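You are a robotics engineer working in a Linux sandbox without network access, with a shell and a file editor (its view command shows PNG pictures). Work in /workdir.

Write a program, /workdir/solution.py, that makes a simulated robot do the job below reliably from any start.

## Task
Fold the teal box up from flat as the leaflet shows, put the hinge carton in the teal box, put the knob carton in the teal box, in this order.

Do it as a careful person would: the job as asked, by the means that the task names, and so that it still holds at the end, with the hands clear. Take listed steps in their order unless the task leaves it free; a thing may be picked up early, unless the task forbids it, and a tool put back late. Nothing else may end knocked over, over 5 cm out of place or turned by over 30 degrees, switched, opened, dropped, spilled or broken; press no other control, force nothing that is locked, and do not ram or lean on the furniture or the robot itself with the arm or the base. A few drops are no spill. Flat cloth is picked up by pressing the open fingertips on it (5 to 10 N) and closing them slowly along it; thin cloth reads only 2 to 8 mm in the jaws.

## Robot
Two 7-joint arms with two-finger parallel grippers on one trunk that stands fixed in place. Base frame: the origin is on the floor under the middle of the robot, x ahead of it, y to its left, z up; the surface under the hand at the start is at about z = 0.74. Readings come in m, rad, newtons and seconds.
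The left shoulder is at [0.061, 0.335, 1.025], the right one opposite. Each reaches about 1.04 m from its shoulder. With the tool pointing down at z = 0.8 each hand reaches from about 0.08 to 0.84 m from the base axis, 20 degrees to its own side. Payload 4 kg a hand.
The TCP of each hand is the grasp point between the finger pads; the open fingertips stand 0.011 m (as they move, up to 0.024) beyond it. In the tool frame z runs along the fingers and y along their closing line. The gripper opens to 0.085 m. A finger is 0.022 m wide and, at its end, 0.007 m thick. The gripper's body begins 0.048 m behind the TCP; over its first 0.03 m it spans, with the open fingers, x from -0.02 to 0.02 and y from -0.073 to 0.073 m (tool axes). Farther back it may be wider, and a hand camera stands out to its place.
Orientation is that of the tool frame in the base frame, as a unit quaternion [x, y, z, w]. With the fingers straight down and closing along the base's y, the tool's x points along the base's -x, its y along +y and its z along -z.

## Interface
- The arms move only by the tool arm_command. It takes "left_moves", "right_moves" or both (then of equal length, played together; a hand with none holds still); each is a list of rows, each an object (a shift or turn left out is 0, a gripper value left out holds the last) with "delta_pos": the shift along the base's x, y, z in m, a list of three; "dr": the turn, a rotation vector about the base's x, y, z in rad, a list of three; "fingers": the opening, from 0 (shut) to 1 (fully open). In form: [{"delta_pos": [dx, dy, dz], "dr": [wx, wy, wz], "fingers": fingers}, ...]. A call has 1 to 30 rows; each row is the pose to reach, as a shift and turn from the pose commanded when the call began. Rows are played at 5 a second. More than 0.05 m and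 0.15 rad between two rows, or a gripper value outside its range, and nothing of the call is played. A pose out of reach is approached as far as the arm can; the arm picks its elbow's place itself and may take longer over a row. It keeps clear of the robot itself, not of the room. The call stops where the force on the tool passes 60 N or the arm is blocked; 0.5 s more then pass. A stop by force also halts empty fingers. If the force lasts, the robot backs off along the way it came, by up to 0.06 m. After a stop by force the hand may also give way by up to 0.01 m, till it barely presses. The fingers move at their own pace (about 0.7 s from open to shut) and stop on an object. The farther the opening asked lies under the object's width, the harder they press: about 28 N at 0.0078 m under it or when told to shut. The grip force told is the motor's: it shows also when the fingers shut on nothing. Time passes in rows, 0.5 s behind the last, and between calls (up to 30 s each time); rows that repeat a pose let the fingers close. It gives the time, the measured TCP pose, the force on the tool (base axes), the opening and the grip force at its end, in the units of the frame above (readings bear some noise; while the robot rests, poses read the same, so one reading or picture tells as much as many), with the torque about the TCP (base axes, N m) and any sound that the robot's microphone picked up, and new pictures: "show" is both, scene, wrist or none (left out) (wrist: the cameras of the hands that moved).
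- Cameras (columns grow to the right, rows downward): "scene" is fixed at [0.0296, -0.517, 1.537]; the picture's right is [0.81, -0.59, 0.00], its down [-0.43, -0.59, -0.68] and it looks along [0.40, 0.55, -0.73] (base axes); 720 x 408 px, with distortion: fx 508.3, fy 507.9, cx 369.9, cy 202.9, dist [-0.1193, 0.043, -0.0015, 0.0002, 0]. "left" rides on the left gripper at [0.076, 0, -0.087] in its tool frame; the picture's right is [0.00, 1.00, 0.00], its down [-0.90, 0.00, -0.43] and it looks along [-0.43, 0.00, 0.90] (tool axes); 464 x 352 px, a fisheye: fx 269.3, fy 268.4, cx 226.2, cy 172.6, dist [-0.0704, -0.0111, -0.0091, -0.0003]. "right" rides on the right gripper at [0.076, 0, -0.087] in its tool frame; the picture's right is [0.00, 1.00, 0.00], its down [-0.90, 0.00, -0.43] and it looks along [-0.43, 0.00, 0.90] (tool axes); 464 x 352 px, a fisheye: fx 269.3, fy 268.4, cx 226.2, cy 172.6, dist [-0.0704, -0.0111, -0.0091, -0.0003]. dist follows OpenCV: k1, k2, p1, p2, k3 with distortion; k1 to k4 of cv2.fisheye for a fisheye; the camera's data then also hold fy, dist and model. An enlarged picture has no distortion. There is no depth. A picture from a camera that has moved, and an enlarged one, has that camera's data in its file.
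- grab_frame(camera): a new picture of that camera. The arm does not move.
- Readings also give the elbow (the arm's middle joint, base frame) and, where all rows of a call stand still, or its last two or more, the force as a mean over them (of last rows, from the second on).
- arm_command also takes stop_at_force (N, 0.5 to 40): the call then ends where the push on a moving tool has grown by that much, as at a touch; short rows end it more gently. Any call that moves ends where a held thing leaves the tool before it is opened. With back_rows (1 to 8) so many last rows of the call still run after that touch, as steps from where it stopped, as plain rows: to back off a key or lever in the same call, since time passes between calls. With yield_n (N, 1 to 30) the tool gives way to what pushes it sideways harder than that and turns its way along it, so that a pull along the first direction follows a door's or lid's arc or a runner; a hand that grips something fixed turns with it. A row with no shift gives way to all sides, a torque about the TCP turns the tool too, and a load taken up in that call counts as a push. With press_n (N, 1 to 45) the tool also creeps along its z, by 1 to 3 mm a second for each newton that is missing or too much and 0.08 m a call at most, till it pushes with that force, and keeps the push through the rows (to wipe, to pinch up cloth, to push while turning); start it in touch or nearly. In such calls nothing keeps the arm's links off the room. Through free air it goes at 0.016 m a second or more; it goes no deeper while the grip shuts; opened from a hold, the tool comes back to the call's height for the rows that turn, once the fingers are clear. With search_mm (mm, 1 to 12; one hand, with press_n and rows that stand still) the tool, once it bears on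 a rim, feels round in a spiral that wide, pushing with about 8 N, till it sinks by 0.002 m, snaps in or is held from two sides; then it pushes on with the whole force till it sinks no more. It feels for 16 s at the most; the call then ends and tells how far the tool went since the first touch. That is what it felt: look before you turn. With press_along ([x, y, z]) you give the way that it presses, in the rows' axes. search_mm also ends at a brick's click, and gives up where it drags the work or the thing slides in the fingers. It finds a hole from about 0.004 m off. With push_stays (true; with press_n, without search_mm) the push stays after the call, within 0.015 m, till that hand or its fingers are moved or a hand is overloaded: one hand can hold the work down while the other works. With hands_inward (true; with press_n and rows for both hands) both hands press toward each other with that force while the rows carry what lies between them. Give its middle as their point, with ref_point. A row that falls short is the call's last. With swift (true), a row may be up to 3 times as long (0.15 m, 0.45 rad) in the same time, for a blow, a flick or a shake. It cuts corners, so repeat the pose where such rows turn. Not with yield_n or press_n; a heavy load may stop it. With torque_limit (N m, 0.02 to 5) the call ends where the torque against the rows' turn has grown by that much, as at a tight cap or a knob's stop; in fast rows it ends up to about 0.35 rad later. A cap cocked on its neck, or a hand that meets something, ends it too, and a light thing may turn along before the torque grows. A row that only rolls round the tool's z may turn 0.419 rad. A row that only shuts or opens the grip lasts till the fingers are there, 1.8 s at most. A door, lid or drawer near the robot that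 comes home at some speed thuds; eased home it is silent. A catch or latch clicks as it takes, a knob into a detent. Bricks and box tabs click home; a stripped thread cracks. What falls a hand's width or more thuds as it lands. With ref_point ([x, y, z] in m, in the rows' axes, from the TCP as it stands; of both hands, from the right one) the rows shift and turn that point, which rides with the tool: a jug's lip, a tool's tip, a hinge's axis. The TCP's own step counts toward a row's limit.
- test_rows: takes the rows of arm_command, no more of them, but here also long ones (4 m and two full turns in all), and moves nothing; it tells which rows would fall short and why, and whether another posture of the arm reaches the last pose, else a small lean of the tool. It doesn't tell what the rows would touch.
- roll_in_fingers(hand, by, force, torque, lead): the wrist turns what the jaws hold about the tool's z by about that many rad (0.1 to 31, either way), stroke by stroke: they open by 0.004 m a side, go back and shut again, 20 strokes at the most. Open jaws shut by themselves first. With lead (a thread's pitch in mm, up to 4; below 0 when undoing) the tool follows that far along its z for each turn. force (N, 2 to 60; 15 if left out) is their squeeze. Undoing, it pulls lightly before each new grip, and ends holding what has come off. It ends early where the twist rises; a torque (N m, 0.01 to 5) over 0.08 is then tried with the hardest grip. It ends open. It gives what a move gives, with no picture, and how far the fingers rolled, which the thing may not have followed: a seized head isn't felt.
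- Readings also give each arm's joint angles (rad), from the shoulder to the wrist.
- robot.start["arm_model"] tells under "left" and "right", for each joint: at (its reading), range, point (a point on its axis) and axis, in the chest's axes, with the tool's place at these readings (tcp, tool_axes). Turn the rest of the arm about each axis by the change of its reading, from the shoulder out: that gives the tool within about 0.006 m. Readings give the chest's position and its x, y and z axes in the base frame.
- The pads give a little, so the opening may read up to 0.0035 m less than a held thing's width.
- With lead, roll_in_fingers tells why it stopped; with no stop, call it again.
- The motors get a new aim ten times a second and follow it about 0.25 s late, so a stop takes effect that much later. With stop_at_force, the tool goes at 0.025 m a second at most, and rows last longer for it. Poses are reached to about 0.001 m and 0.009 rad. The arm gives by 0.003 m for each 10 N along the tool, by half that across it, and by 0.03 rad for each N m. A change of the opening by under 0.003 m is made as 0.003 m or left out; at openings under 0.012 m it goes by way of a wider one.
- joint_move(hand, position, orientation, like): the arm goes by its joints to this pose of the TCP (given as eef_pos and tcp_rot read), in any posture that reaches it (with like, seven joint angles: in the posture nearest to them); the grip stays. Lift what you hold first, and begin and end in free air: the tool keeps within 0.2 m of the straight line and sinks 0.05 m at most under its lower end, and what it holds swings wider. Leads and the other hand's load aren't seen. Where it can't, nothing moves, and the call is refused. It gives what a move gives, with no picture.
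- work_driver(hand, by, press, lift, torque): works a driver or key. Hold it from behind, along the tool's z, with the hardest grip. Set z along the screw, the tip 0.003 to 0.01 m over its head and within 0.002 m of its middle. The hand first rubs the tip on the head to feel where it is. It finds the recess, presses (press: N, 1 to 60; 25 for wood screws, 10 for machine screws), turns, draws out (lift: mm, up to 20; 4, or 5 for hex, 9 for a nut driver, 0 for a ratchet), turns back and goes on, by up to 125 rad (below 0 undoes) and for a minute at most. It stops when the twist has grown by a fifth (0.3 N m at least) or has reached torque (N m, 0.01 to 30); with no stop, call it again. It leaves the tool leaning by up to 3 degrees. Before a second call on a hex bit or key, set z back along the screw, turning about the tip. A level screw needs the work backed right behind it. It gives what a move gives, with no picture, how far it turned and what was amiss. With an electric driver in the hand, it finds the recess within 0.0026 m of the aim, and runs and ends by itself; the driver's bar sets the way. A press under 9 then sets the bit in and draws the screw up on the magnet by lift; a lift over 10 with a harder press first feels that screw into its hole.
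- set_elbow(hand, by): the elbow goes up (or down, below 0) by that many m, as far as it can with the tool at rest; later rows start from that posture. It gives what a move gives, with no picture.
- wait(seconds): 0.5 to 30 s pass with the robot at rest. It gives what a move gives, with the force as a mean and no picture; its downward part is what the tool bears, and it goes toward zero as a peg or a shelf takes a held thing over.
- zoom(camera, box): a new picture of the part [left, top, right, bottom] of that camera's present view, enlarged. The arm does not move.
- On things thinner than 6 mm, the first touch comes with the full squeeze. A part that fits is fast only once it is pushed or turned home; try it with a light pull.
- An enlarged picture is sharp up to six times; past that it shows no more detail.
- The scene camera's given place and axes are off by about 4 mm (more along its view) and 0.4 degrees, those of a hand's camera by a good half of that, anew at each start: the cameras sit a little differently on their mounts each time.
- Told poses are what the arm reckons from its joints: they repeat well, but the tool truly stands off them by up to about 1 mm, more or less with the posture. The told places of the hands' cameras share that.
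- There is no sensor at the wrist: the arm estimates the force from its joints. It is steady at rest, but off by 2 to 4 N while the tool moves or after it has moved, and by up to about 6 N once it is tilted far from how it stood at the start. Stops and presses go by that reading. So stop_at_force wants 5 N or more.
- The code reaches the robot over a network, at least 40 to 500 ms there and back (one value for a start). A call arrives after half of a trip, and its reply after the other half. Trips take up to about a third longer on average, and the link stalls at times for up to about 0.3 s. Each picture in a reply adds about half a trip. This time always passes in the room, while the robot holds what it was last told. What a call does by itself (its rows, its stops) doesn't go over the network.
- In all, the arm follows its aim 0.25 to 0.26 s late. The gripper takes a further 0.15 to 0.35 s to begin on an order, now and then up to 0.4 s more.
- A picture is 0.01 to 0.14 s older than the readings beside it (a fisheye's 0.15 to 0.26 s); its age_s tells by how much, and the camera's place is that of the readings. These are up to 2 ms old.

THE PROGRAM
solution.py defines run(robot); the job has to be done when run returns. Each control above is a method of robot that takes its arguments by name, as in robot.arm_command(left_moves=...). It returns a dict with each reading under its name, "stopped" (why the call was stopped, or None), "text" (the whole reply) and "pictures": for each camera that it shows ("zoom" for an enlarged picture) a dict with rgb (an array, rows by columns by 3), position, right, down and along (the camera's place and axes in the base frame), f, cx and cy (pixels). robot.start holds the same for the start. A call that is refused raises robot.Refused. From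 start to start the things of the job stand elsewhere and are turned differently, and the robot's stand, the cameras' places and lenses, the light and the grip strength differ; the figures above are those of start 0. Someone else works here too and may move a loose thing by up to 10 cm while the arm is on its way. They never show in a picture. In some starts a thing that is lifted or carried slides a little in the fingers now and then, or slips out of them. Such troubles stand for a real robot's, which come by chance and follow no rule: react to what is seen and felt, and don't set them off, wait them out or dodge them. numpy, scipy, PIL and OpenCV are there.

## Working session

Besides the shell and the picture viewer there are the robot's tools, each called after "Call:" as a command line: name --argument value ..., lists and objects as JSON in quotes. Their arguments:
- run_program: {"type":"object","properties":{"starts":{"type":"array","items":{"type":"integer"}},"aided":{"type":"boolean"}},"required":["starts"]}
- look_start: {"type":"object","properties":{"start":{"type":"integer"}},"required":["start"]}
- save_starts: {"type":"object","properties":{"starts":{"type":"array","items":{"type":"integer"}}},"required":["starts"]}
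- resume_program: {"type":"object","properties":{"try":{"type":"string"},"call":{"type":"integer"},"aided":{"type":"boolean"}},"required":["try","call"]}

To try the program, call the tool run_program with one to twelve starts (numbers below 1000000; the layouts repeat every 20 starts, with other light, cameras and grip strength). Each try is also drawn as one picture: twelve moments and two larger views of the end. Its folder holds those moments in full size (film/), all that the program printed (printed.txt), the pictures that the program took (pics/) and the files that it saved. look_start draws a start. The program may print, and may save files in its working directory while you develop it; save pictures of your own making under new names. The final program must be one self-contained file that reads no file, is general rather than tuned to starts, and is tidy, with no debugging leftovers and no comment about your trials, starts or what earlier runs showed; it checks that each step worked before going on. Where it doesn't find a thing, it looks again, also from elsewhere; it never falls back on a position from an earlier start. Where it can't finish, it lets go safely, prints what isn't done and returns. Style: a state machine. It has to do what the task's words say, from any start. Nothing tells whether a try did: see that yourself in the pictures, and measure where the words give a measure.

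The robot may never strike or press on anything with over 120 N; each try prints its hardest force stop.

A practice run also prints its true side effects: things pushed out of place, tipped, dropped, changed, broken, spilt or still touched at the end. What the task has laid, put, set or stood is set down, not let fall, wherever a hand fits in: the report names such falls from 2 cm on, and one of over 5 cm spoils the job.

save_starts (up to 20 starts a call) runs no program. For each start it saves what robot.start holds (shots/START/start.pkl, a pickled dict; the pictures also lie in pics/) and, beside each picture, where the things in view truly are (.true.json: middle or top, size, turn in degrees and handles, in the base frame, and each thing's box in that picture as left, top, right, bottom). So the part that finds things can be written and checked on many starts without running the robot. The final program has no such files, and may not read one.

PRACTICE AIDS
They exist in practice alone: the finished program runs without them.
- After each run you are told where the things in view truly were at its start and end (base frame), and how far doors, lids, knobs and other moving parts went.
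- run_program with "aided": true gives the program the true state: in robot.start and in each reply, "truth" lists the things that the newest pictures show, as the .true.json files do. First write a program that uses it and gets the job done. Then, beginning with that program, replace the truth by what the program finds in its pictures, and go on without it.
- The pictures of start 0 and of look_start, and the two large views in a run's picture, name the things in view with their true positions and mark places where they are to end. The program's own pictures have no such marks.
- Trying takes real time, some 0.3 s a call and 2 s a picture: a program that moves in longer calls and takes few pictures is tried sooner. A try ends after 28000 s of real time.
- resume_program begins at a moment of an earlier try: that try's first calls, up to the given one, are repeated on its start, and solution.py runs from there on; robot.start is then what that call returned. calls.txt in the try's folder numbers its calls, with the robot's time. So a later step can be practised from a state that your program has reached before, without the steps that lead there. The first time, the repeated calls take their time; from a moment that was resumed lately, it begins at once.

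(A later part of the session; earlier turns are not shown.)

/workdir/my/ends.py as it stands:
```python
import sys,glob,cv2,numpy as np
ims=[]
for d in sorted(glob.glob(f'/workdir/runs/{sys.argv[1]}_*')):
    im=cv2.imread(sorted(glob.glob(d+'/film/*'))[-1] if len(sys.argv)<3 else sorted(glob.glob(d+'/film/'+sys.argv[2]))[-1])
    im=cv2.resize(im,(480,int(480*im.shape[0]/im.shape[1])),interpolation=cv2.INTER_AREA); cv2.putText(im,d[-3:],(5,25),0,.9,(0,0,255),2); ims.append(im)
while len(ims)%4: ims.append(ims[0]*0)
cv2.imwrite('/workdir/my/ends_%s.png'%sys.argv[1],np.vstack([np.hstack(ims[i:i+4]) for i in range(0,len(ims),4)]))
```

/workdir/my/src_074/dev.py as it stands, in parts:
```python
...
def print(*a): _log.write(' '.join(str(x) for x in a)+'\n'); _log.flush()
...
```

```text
truly, at the end (base frame, m): teal box middle [0.418, 0.081, 0.741], turned 106.0 degrees; hinge carton middle [0.405, 0.113, 0.757], turned 106.0 degrees; teal box inside top [0.414, 0.08, 0.743], turned 106.0 degrees; knob carton middle [0.427, 0.044, 0.757], turned -74.0 degrees; teal box right wall top middle [0.389, 0.182, 0.804], turned to 90.8 degrees (shut 90.0, open 0.0); teal box left wall top middle [0.446, -0.02, 0.804], turned to 92.9 degrees (shut 90.0, open 0.0); teal box right outer wall middle [0.388, 0.186, 0.773], turned to 89.6 degrees (shut 90.0, open 0.0); teal box left outer wall middle [0.447, -0.023, 0.773], turned to 89.6 degrees (shut 90.0, open 0.0); teal box right inner wall middle [0.39, 0.179, 0.773], turned to 88.6 degrees (shut 90.0, open 0.0); teal box left inner wall middle [0.445, -0.017, 0.773], turned to 86.5 degrees (shut 90.0, open 0.0); teal box left back ear middle [0.411, -0.03, 0.772], turned to 89.6 degrees (shut 90.0, open 0.0); teal box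 right front ear middle [0.425, 0.192, 0.772], turned to 89.6 degrees (shut 90.0, open 0.0); teal box left front ear middle [0.482, -0.01, 0.772], turned to 89.6 degrees (shut 90.0, open 0.0); teal box back wall middle [0.353, 0.063, 0.773], turned to 89.3 degrees (shut 90.0, open 0.0); teal box front wall middle [0.482, 0.099, 0.773], turned to 89.3 degrees (shut 90.0, open 0.0); leaflet middle [0.716, 0.034, 0.873], turned -95.0 degrees
truly, parts that move: teal box left inner wall turns from 90 (shut) to 0 (open) degrees: 0 at the start, 0 to 127.5 on the way, 86.5 at the end; teal box left wall top turns from 90 (shut) to 0 (open) degrees: 0 at the start, 0 to 94 on the way, 92.9 at the end; teal box left front ear turns from 90 (shut) to 0 (open) degrees: 0 at the start, -19.4 to 156.2 on the way, 89.6 at the end; teal box left outer wall turns from 90 (shut) to 0 (open) degrees: 0 at the start, 0 to 90.5 on the way, 89.6 at the end; teal box right front ear turns from 90 (shut) to 0 (open) degrees: 0 at the start, -19.4 to 155 on the way, 89.6 at the end; teal box left back ear turns from 90 (shut) to 0 (open) degrees: 0 at the start, -19.3 to 154.5 on the way, 89.6 at the end; teal box right outer wall turns from 90 (shut) to 0 (open) degrees: 0 at the start, 0 to 90.7 on the way, 89.6 at the end; teal box right wall top turns from 90 (shut) to 0 (open) degrees: 0 at the start, -0.5 to 92 on the way, 90.8 at the end
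The box is folded and both cartons are in it.

start 215: the program ran to its end; ended at 793 s after 384 calls; force stops 0; side effects: none; picture: runs/076_start215/film.png
truly, at the start (base frame, m): teal box middle [0.444, 0.09, 0.741], turned -99.0 degrees; hinge carton middle [0.509, 0.471, 0.754], turned -24.0 degrees; teal box inside top [0.448, 0.089, 0.743], turned -99.0 degrees; knob carton middle [0.337, -0.321, 0.754], turned -7.0 degrees; teal box right inner wall middle [0.413, -0.117, 0.741], turned to 0.0 degrees (shut 90.0, open 0.0); teal box right wall top middle [0.418, -0.083, 0.741], turned to 0.0 degrees (shut 90.0, open 0.0); teal box right outer wall middle [0.423, -0.049, 0.741], turned to 0.0 degrees (shut 90.0, open 0.0); teal box right back ear middle [0.519, -0.058, 0.741], turned to 0.0 degrees (shut 90.0, open 0.0); teal box left inner wall middle [0.475, 0.297, 0.741], turned to 0.0 degrees (shut 90.0, open 0.0); teal box left wall top middle [0.47, 0.263, 0.741], turned to 0.0 degrees (shut 90.0, open 0.0); teal box right front ear middle [0.328, -0.029, 0.741], turned to 0.0 degrees (shut 90.0, open 0.0); teal box left outer wall middle [0.465, 0.228, 0.741], turned to 0.0 degrees (shut 90.0, open 0.0); teal box left front ear middle [0.368, 0.237, 0.741], turned to 0.0 degrees (shut 90.0, open 0.0); teal box left back ear middle [0.56, 0.209, 0.741], turned to 0.0 degrees (shut 90.0, open 0.0); teal box back wall middle [0.541, 0.075, 0.741], turned to 0.0 degrees (shut 90.0, open 0.0); teal box front wall middle [0.347, 0.104, 0.741], turned to 0.0 degrees (shut 90.0, open 0.0)
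truly, at the end (base frame, m): teal box middle [0.441, 0.093, 0.741], turned -98.0 degrees; hinge carton middle [0.442, 0.126, 0.757], turned 83.0 degrees; teal box inside top [0.445, 0.092, 0.743], turned -98.0 degrees; knob carton middle [0.434, 0.056, 0.757], turned -98.0 degrees; teal box left wall top middle [0.456, 0.197, 0.804], turned to 92.9 degrees (shut 90.0, open 0.0); teal box right wall top middle [0.427, -0.011, 0.804], turned to 92.9 degrees (shut 90.0, open 0.0); teal box left outer wall middle [0.456, 0.2, 0.773], turned to 89.6 degrees (shut 90.0, open 0.0); teal box right outer wall middle [0.426, -0.015, 0.773], turned to 89.6 degrees (shut 90.0, open 0.0); teal box left inner wall middle [0.455, 0.193, 0.773], turned to 86.5 degrees (shut 90.0, open 0.0); teal box right inner wall middle [0.427, -0.008, 0.773], turned to 86.5 degrees (shut 90.0, open 0.0); teal box right back ear middle [0.463, -0.016, 0.772], turned to 89.6 degrees (shut 90.0, open 0.0); teal box left back ear middle [0.492, 0.192, 0.772], turned to 89.6 degrees (shut 90.0, open 0.0); teal box front wall middle [0.376, 0.102, 0.773], turned to 90.5 degrees (shut 90.0, open 0.0); teal box back wall middle [0.507, 0.084, 0.773], turned to 89.4 degrees (shut 90.0, open 0.0); leaflet middle [0.73, 0.145, 0.873], turned -95.0 degrees
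truly, parts that move: teal box right inner wall turns from 90 (shut) to 0 (open) degrees: 0 at the start, 0 to 125 on the way, 86.5 at the end; teal box right wall top turns from 90 (shut) to 0 (open) degrees: 0 at the start, 0 to 94 on the way, 92.9 at the end; teal box right outer wall turns from 90 (shut) to 0 (open) degrees: 0 at the start, 0 to 90.5 on the way, 89.6 at the end; teal box right back ear turns from 90 (shut) to 0 (open) degrees: 0 at the start, -14.9 to 153.3 on the way, 89.6 at the end; teal box left inner wall turns from 90 (shut) to 0 (open) degrees: 0 at the start, 0 to 125.5 on the way, 86.5 at the end; teal box left wall top turns from 90 (shut) to 0 (open) degrees: 0 at the start, -0.5 to 94.1 on the way, 92.9 at the end; teal box right front ear turns from 90 (shut) to 0 (open) degrees: 0 at the start, -20.4 to 159.2 on the way, 89.6 at the end; teal box left outer wall turns from 90 (shut) to 0 (open) degrees: 0 at the start, 0 to 90.5 on the way, 89.6 at the end
The box is folded and both cartons are in it.
```

```bash
cd /workdir; python3 my/ends.py 076; for s in 207 210; do echo == $s; grep -n -i -E 'left the tool|thud' runs/076_start$s/calls.txt | cut -c1-220; done; head -3 runs/076_start207/calls.txt | cut -c1-200; for d in runs/07[56]_*; do cmp -s $d/solution.py solution.py || echo DIFF $d; echo -n "${d: -3}:$(wc -l < $d/calls.txt) "; done; python3 -m pyflakes solution.py; awk 'length>120' solution.py | wc -l
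```

```text
== 207
== 210
1 9.7 s joint_move
2 18.7 s joint_move
3 20.0 s wait
200:377 201:378 202:379 203:384 204:376 205:403 216:383 217:394 218:410 219:384 206:382 207:413 208:415 209:396 210:408 211:384 212:374 213:407 214:404 215:384 0
python3.13: No module named pyflakes
```

View /workdir/runs/076_start207/film.png

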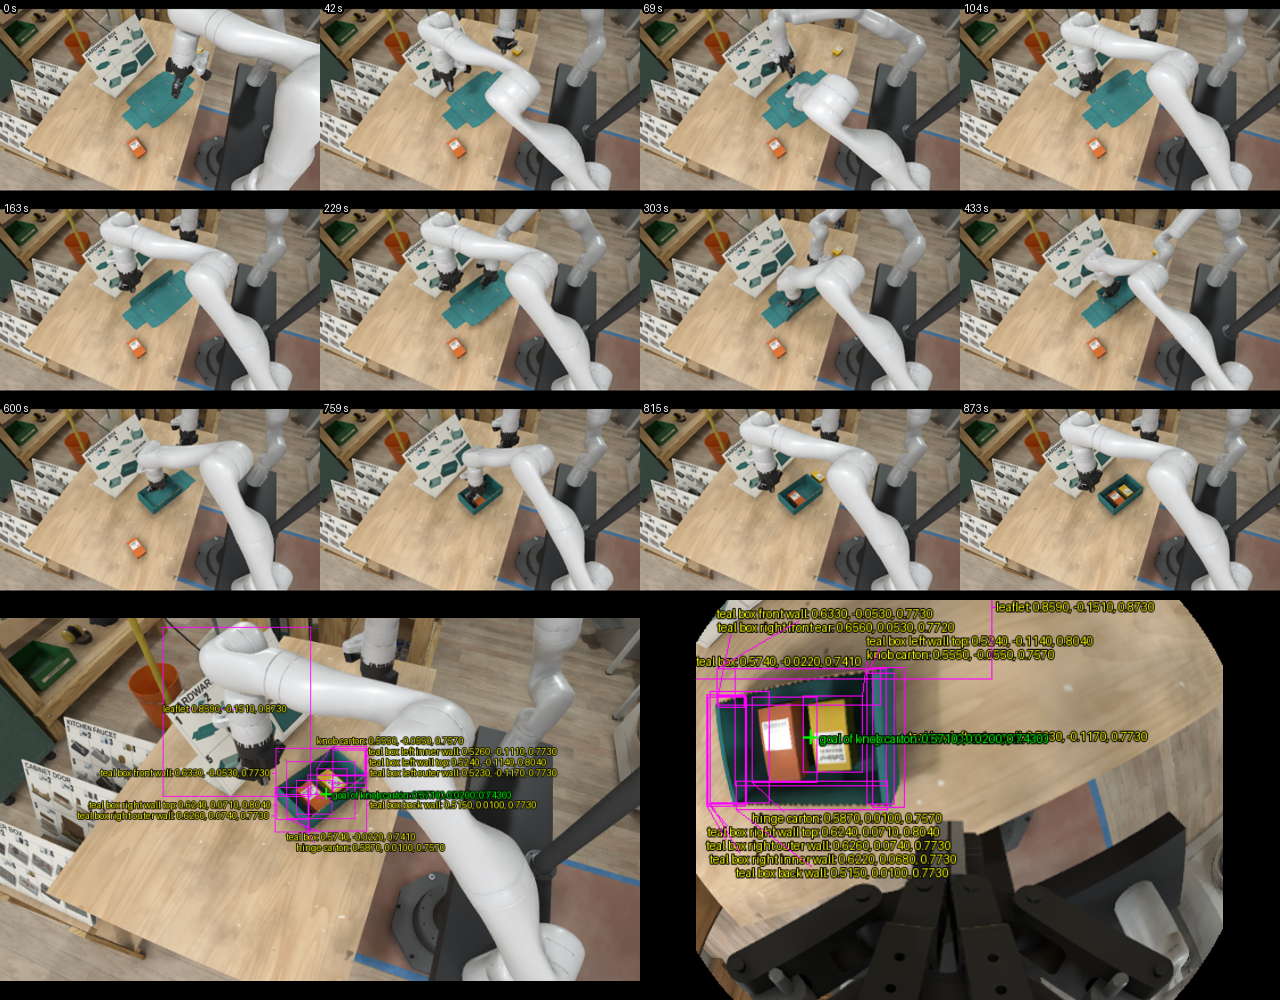

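```bash
cd /workdir; python3 - <<'EOF'
import ast,builtins,dis,types,re
src=open('solution.py').read(); M={}; exec(compile(src,'solution.py','exec'),M)
def walk(c):
    yield c
    for k in c.co_consts:
        if isinstance(k,types.CodeType): yield from walk(k)
und={(c.co_name,i.argval) for c in walk(compile(src,'s','exec')) for i in dis.get_instructions(c) if i.opname=='LOAD_GLOBAL' and i.argval not in M and not hasattr(builtins,i.argval)}
print('undefined globals:',und)
T=ast.parse(src)
loads={n.id for n in ast.walk(T) if isinstance(n,ast.Name) and isinstance(n.ctx,ast.Load)}; attrs={n.attr for n in ast.walk(T) if isinstance(n,ast.Attribute) and isinstance(n.ctx,ast.Load)}
print('unused globals:',[k for k in M if not k.startswith('__') and k not in loads and k!='run'])
states={s.name.lower() for s in M['State']}
print('unused methods:',[(c.name,f.name) for c in T.body if isinstance(c,ast.ClassDef) for f in c.body if isinstance(f,ast.FunctionDef) and f.name not in attrs|states and not f.name.startswith('__')])
print('states without a method:',[s for s in states if s!='end' and not hasattr(M['Job'],s)])
for f in ast.walk(T):
    if isinstance(f,ast.FunctionDef):
        L={n.id for n in ast.walk(f) if isinstance(n,ast.Name) and isinstance(n.ctx,ast.Load)}
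        U=({n.id for n in ast.walk(f) if isinstance(n,ast.Name) and isinstance(n.ctx,ast.Store)}|{a.arg for a in f.args.args})-L-{'_','self'}
        if U: print('unused local',f.name,U)
print('prints:',len(re.findall(r'\bprint\(',src)),'file access:',re.findall(r'\bopen\(|imread|imwrite|np\.load|pickle',src))
EOF
grep -l 'Gave up' runs/07*/log.txt | head; grep -h 'Gave up' runs/07*/log.txt
```

```text
undefined globals: set()
unused globals: []
unused methods: []
states without a method: []
unused local shapes {'eye'}
prints: 3 file access: []
runs/073_start114/log.txt
Gave up trying to lift an end wall. Not done: fold the teal box, put the hinge carton in the box, put the knob carton in the box.
```

View /workdir/my/ends_076.png

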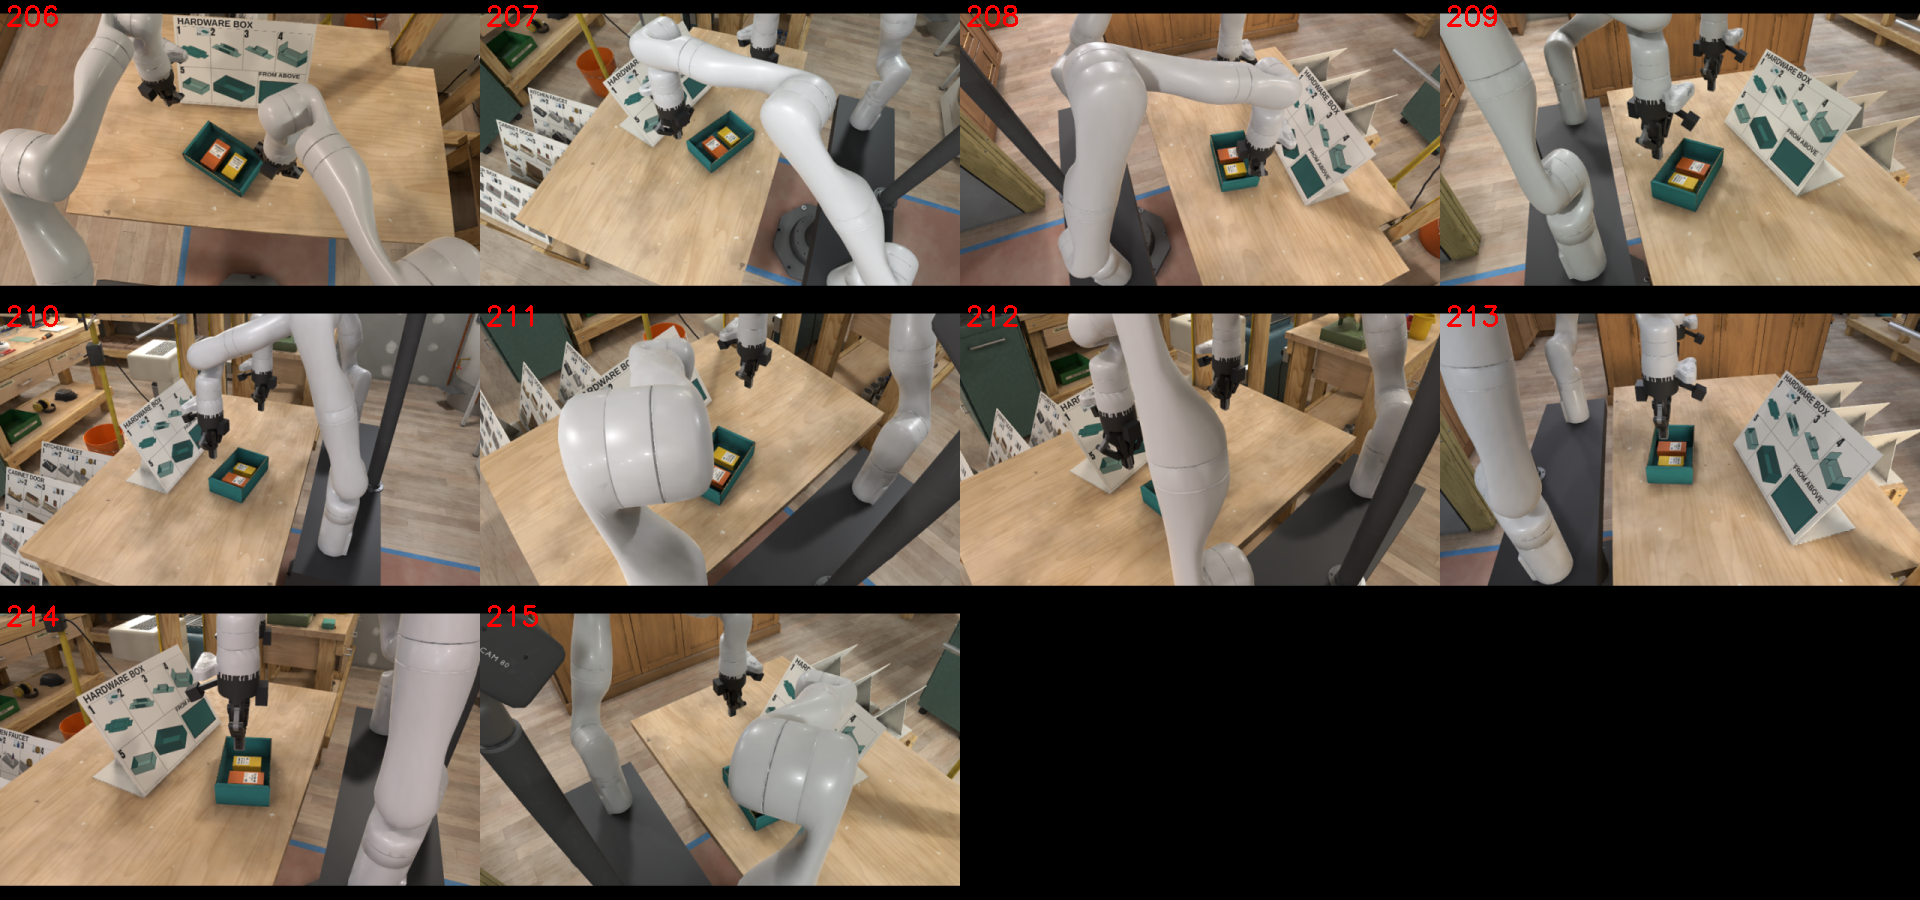

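View /workdir/runs/076_start210/film.png

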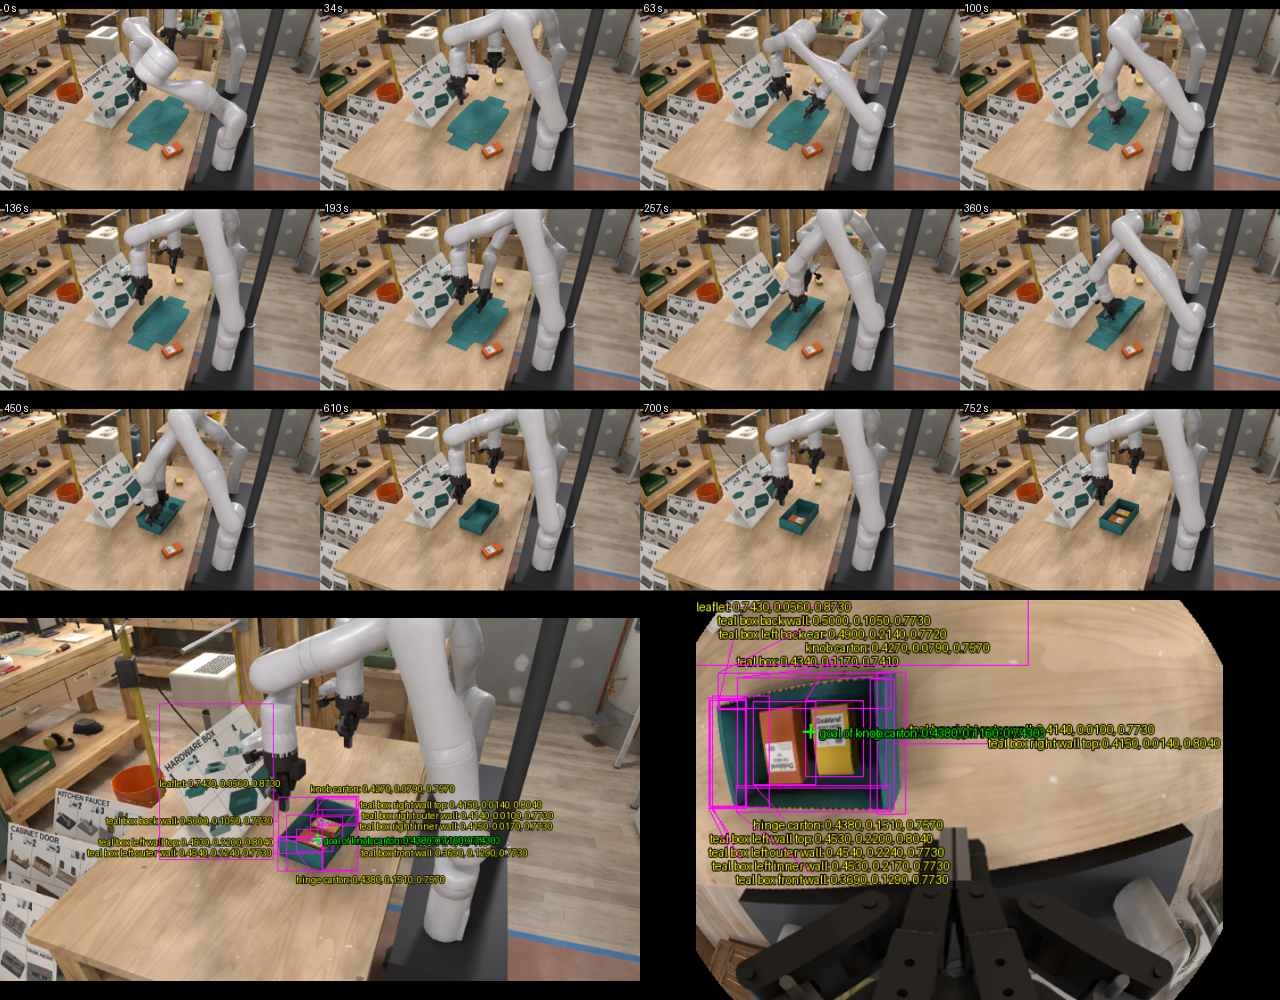

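```bash
cd /workdir; python3 - <<'EOF'
import cv2,numpy as np
ims=[]
for d in ('075_start200','076_start212','076_start215'):
    im=cv2.imread(f'runs/{d}/film.png')[600:,640:].copy(); cv2.putText(im,d[-3:],(5,390),0,.9,(0,0,255),2); ims.append(im)
cv2.imwrite('my/ends_hidden.png',np.hstack(ims))
EOF
md5sum solution.py
```

```text
39e5cac461ee4eff7459be7735516bea  solution.py
```

View /workdir/my/ends_hidden.png

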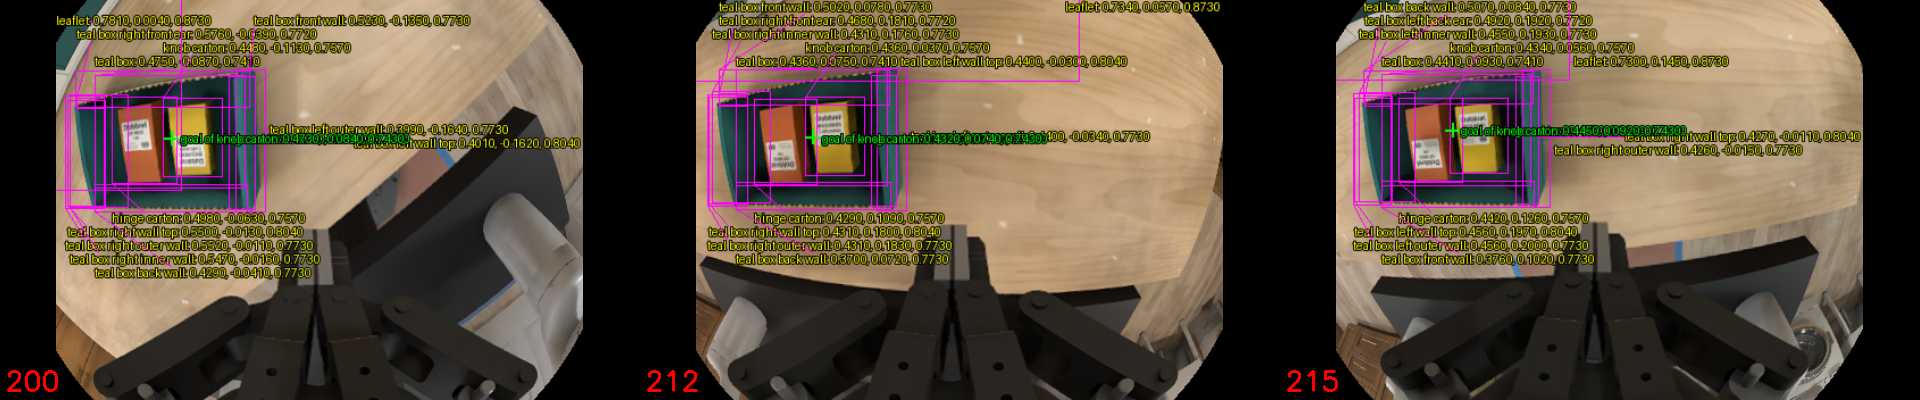

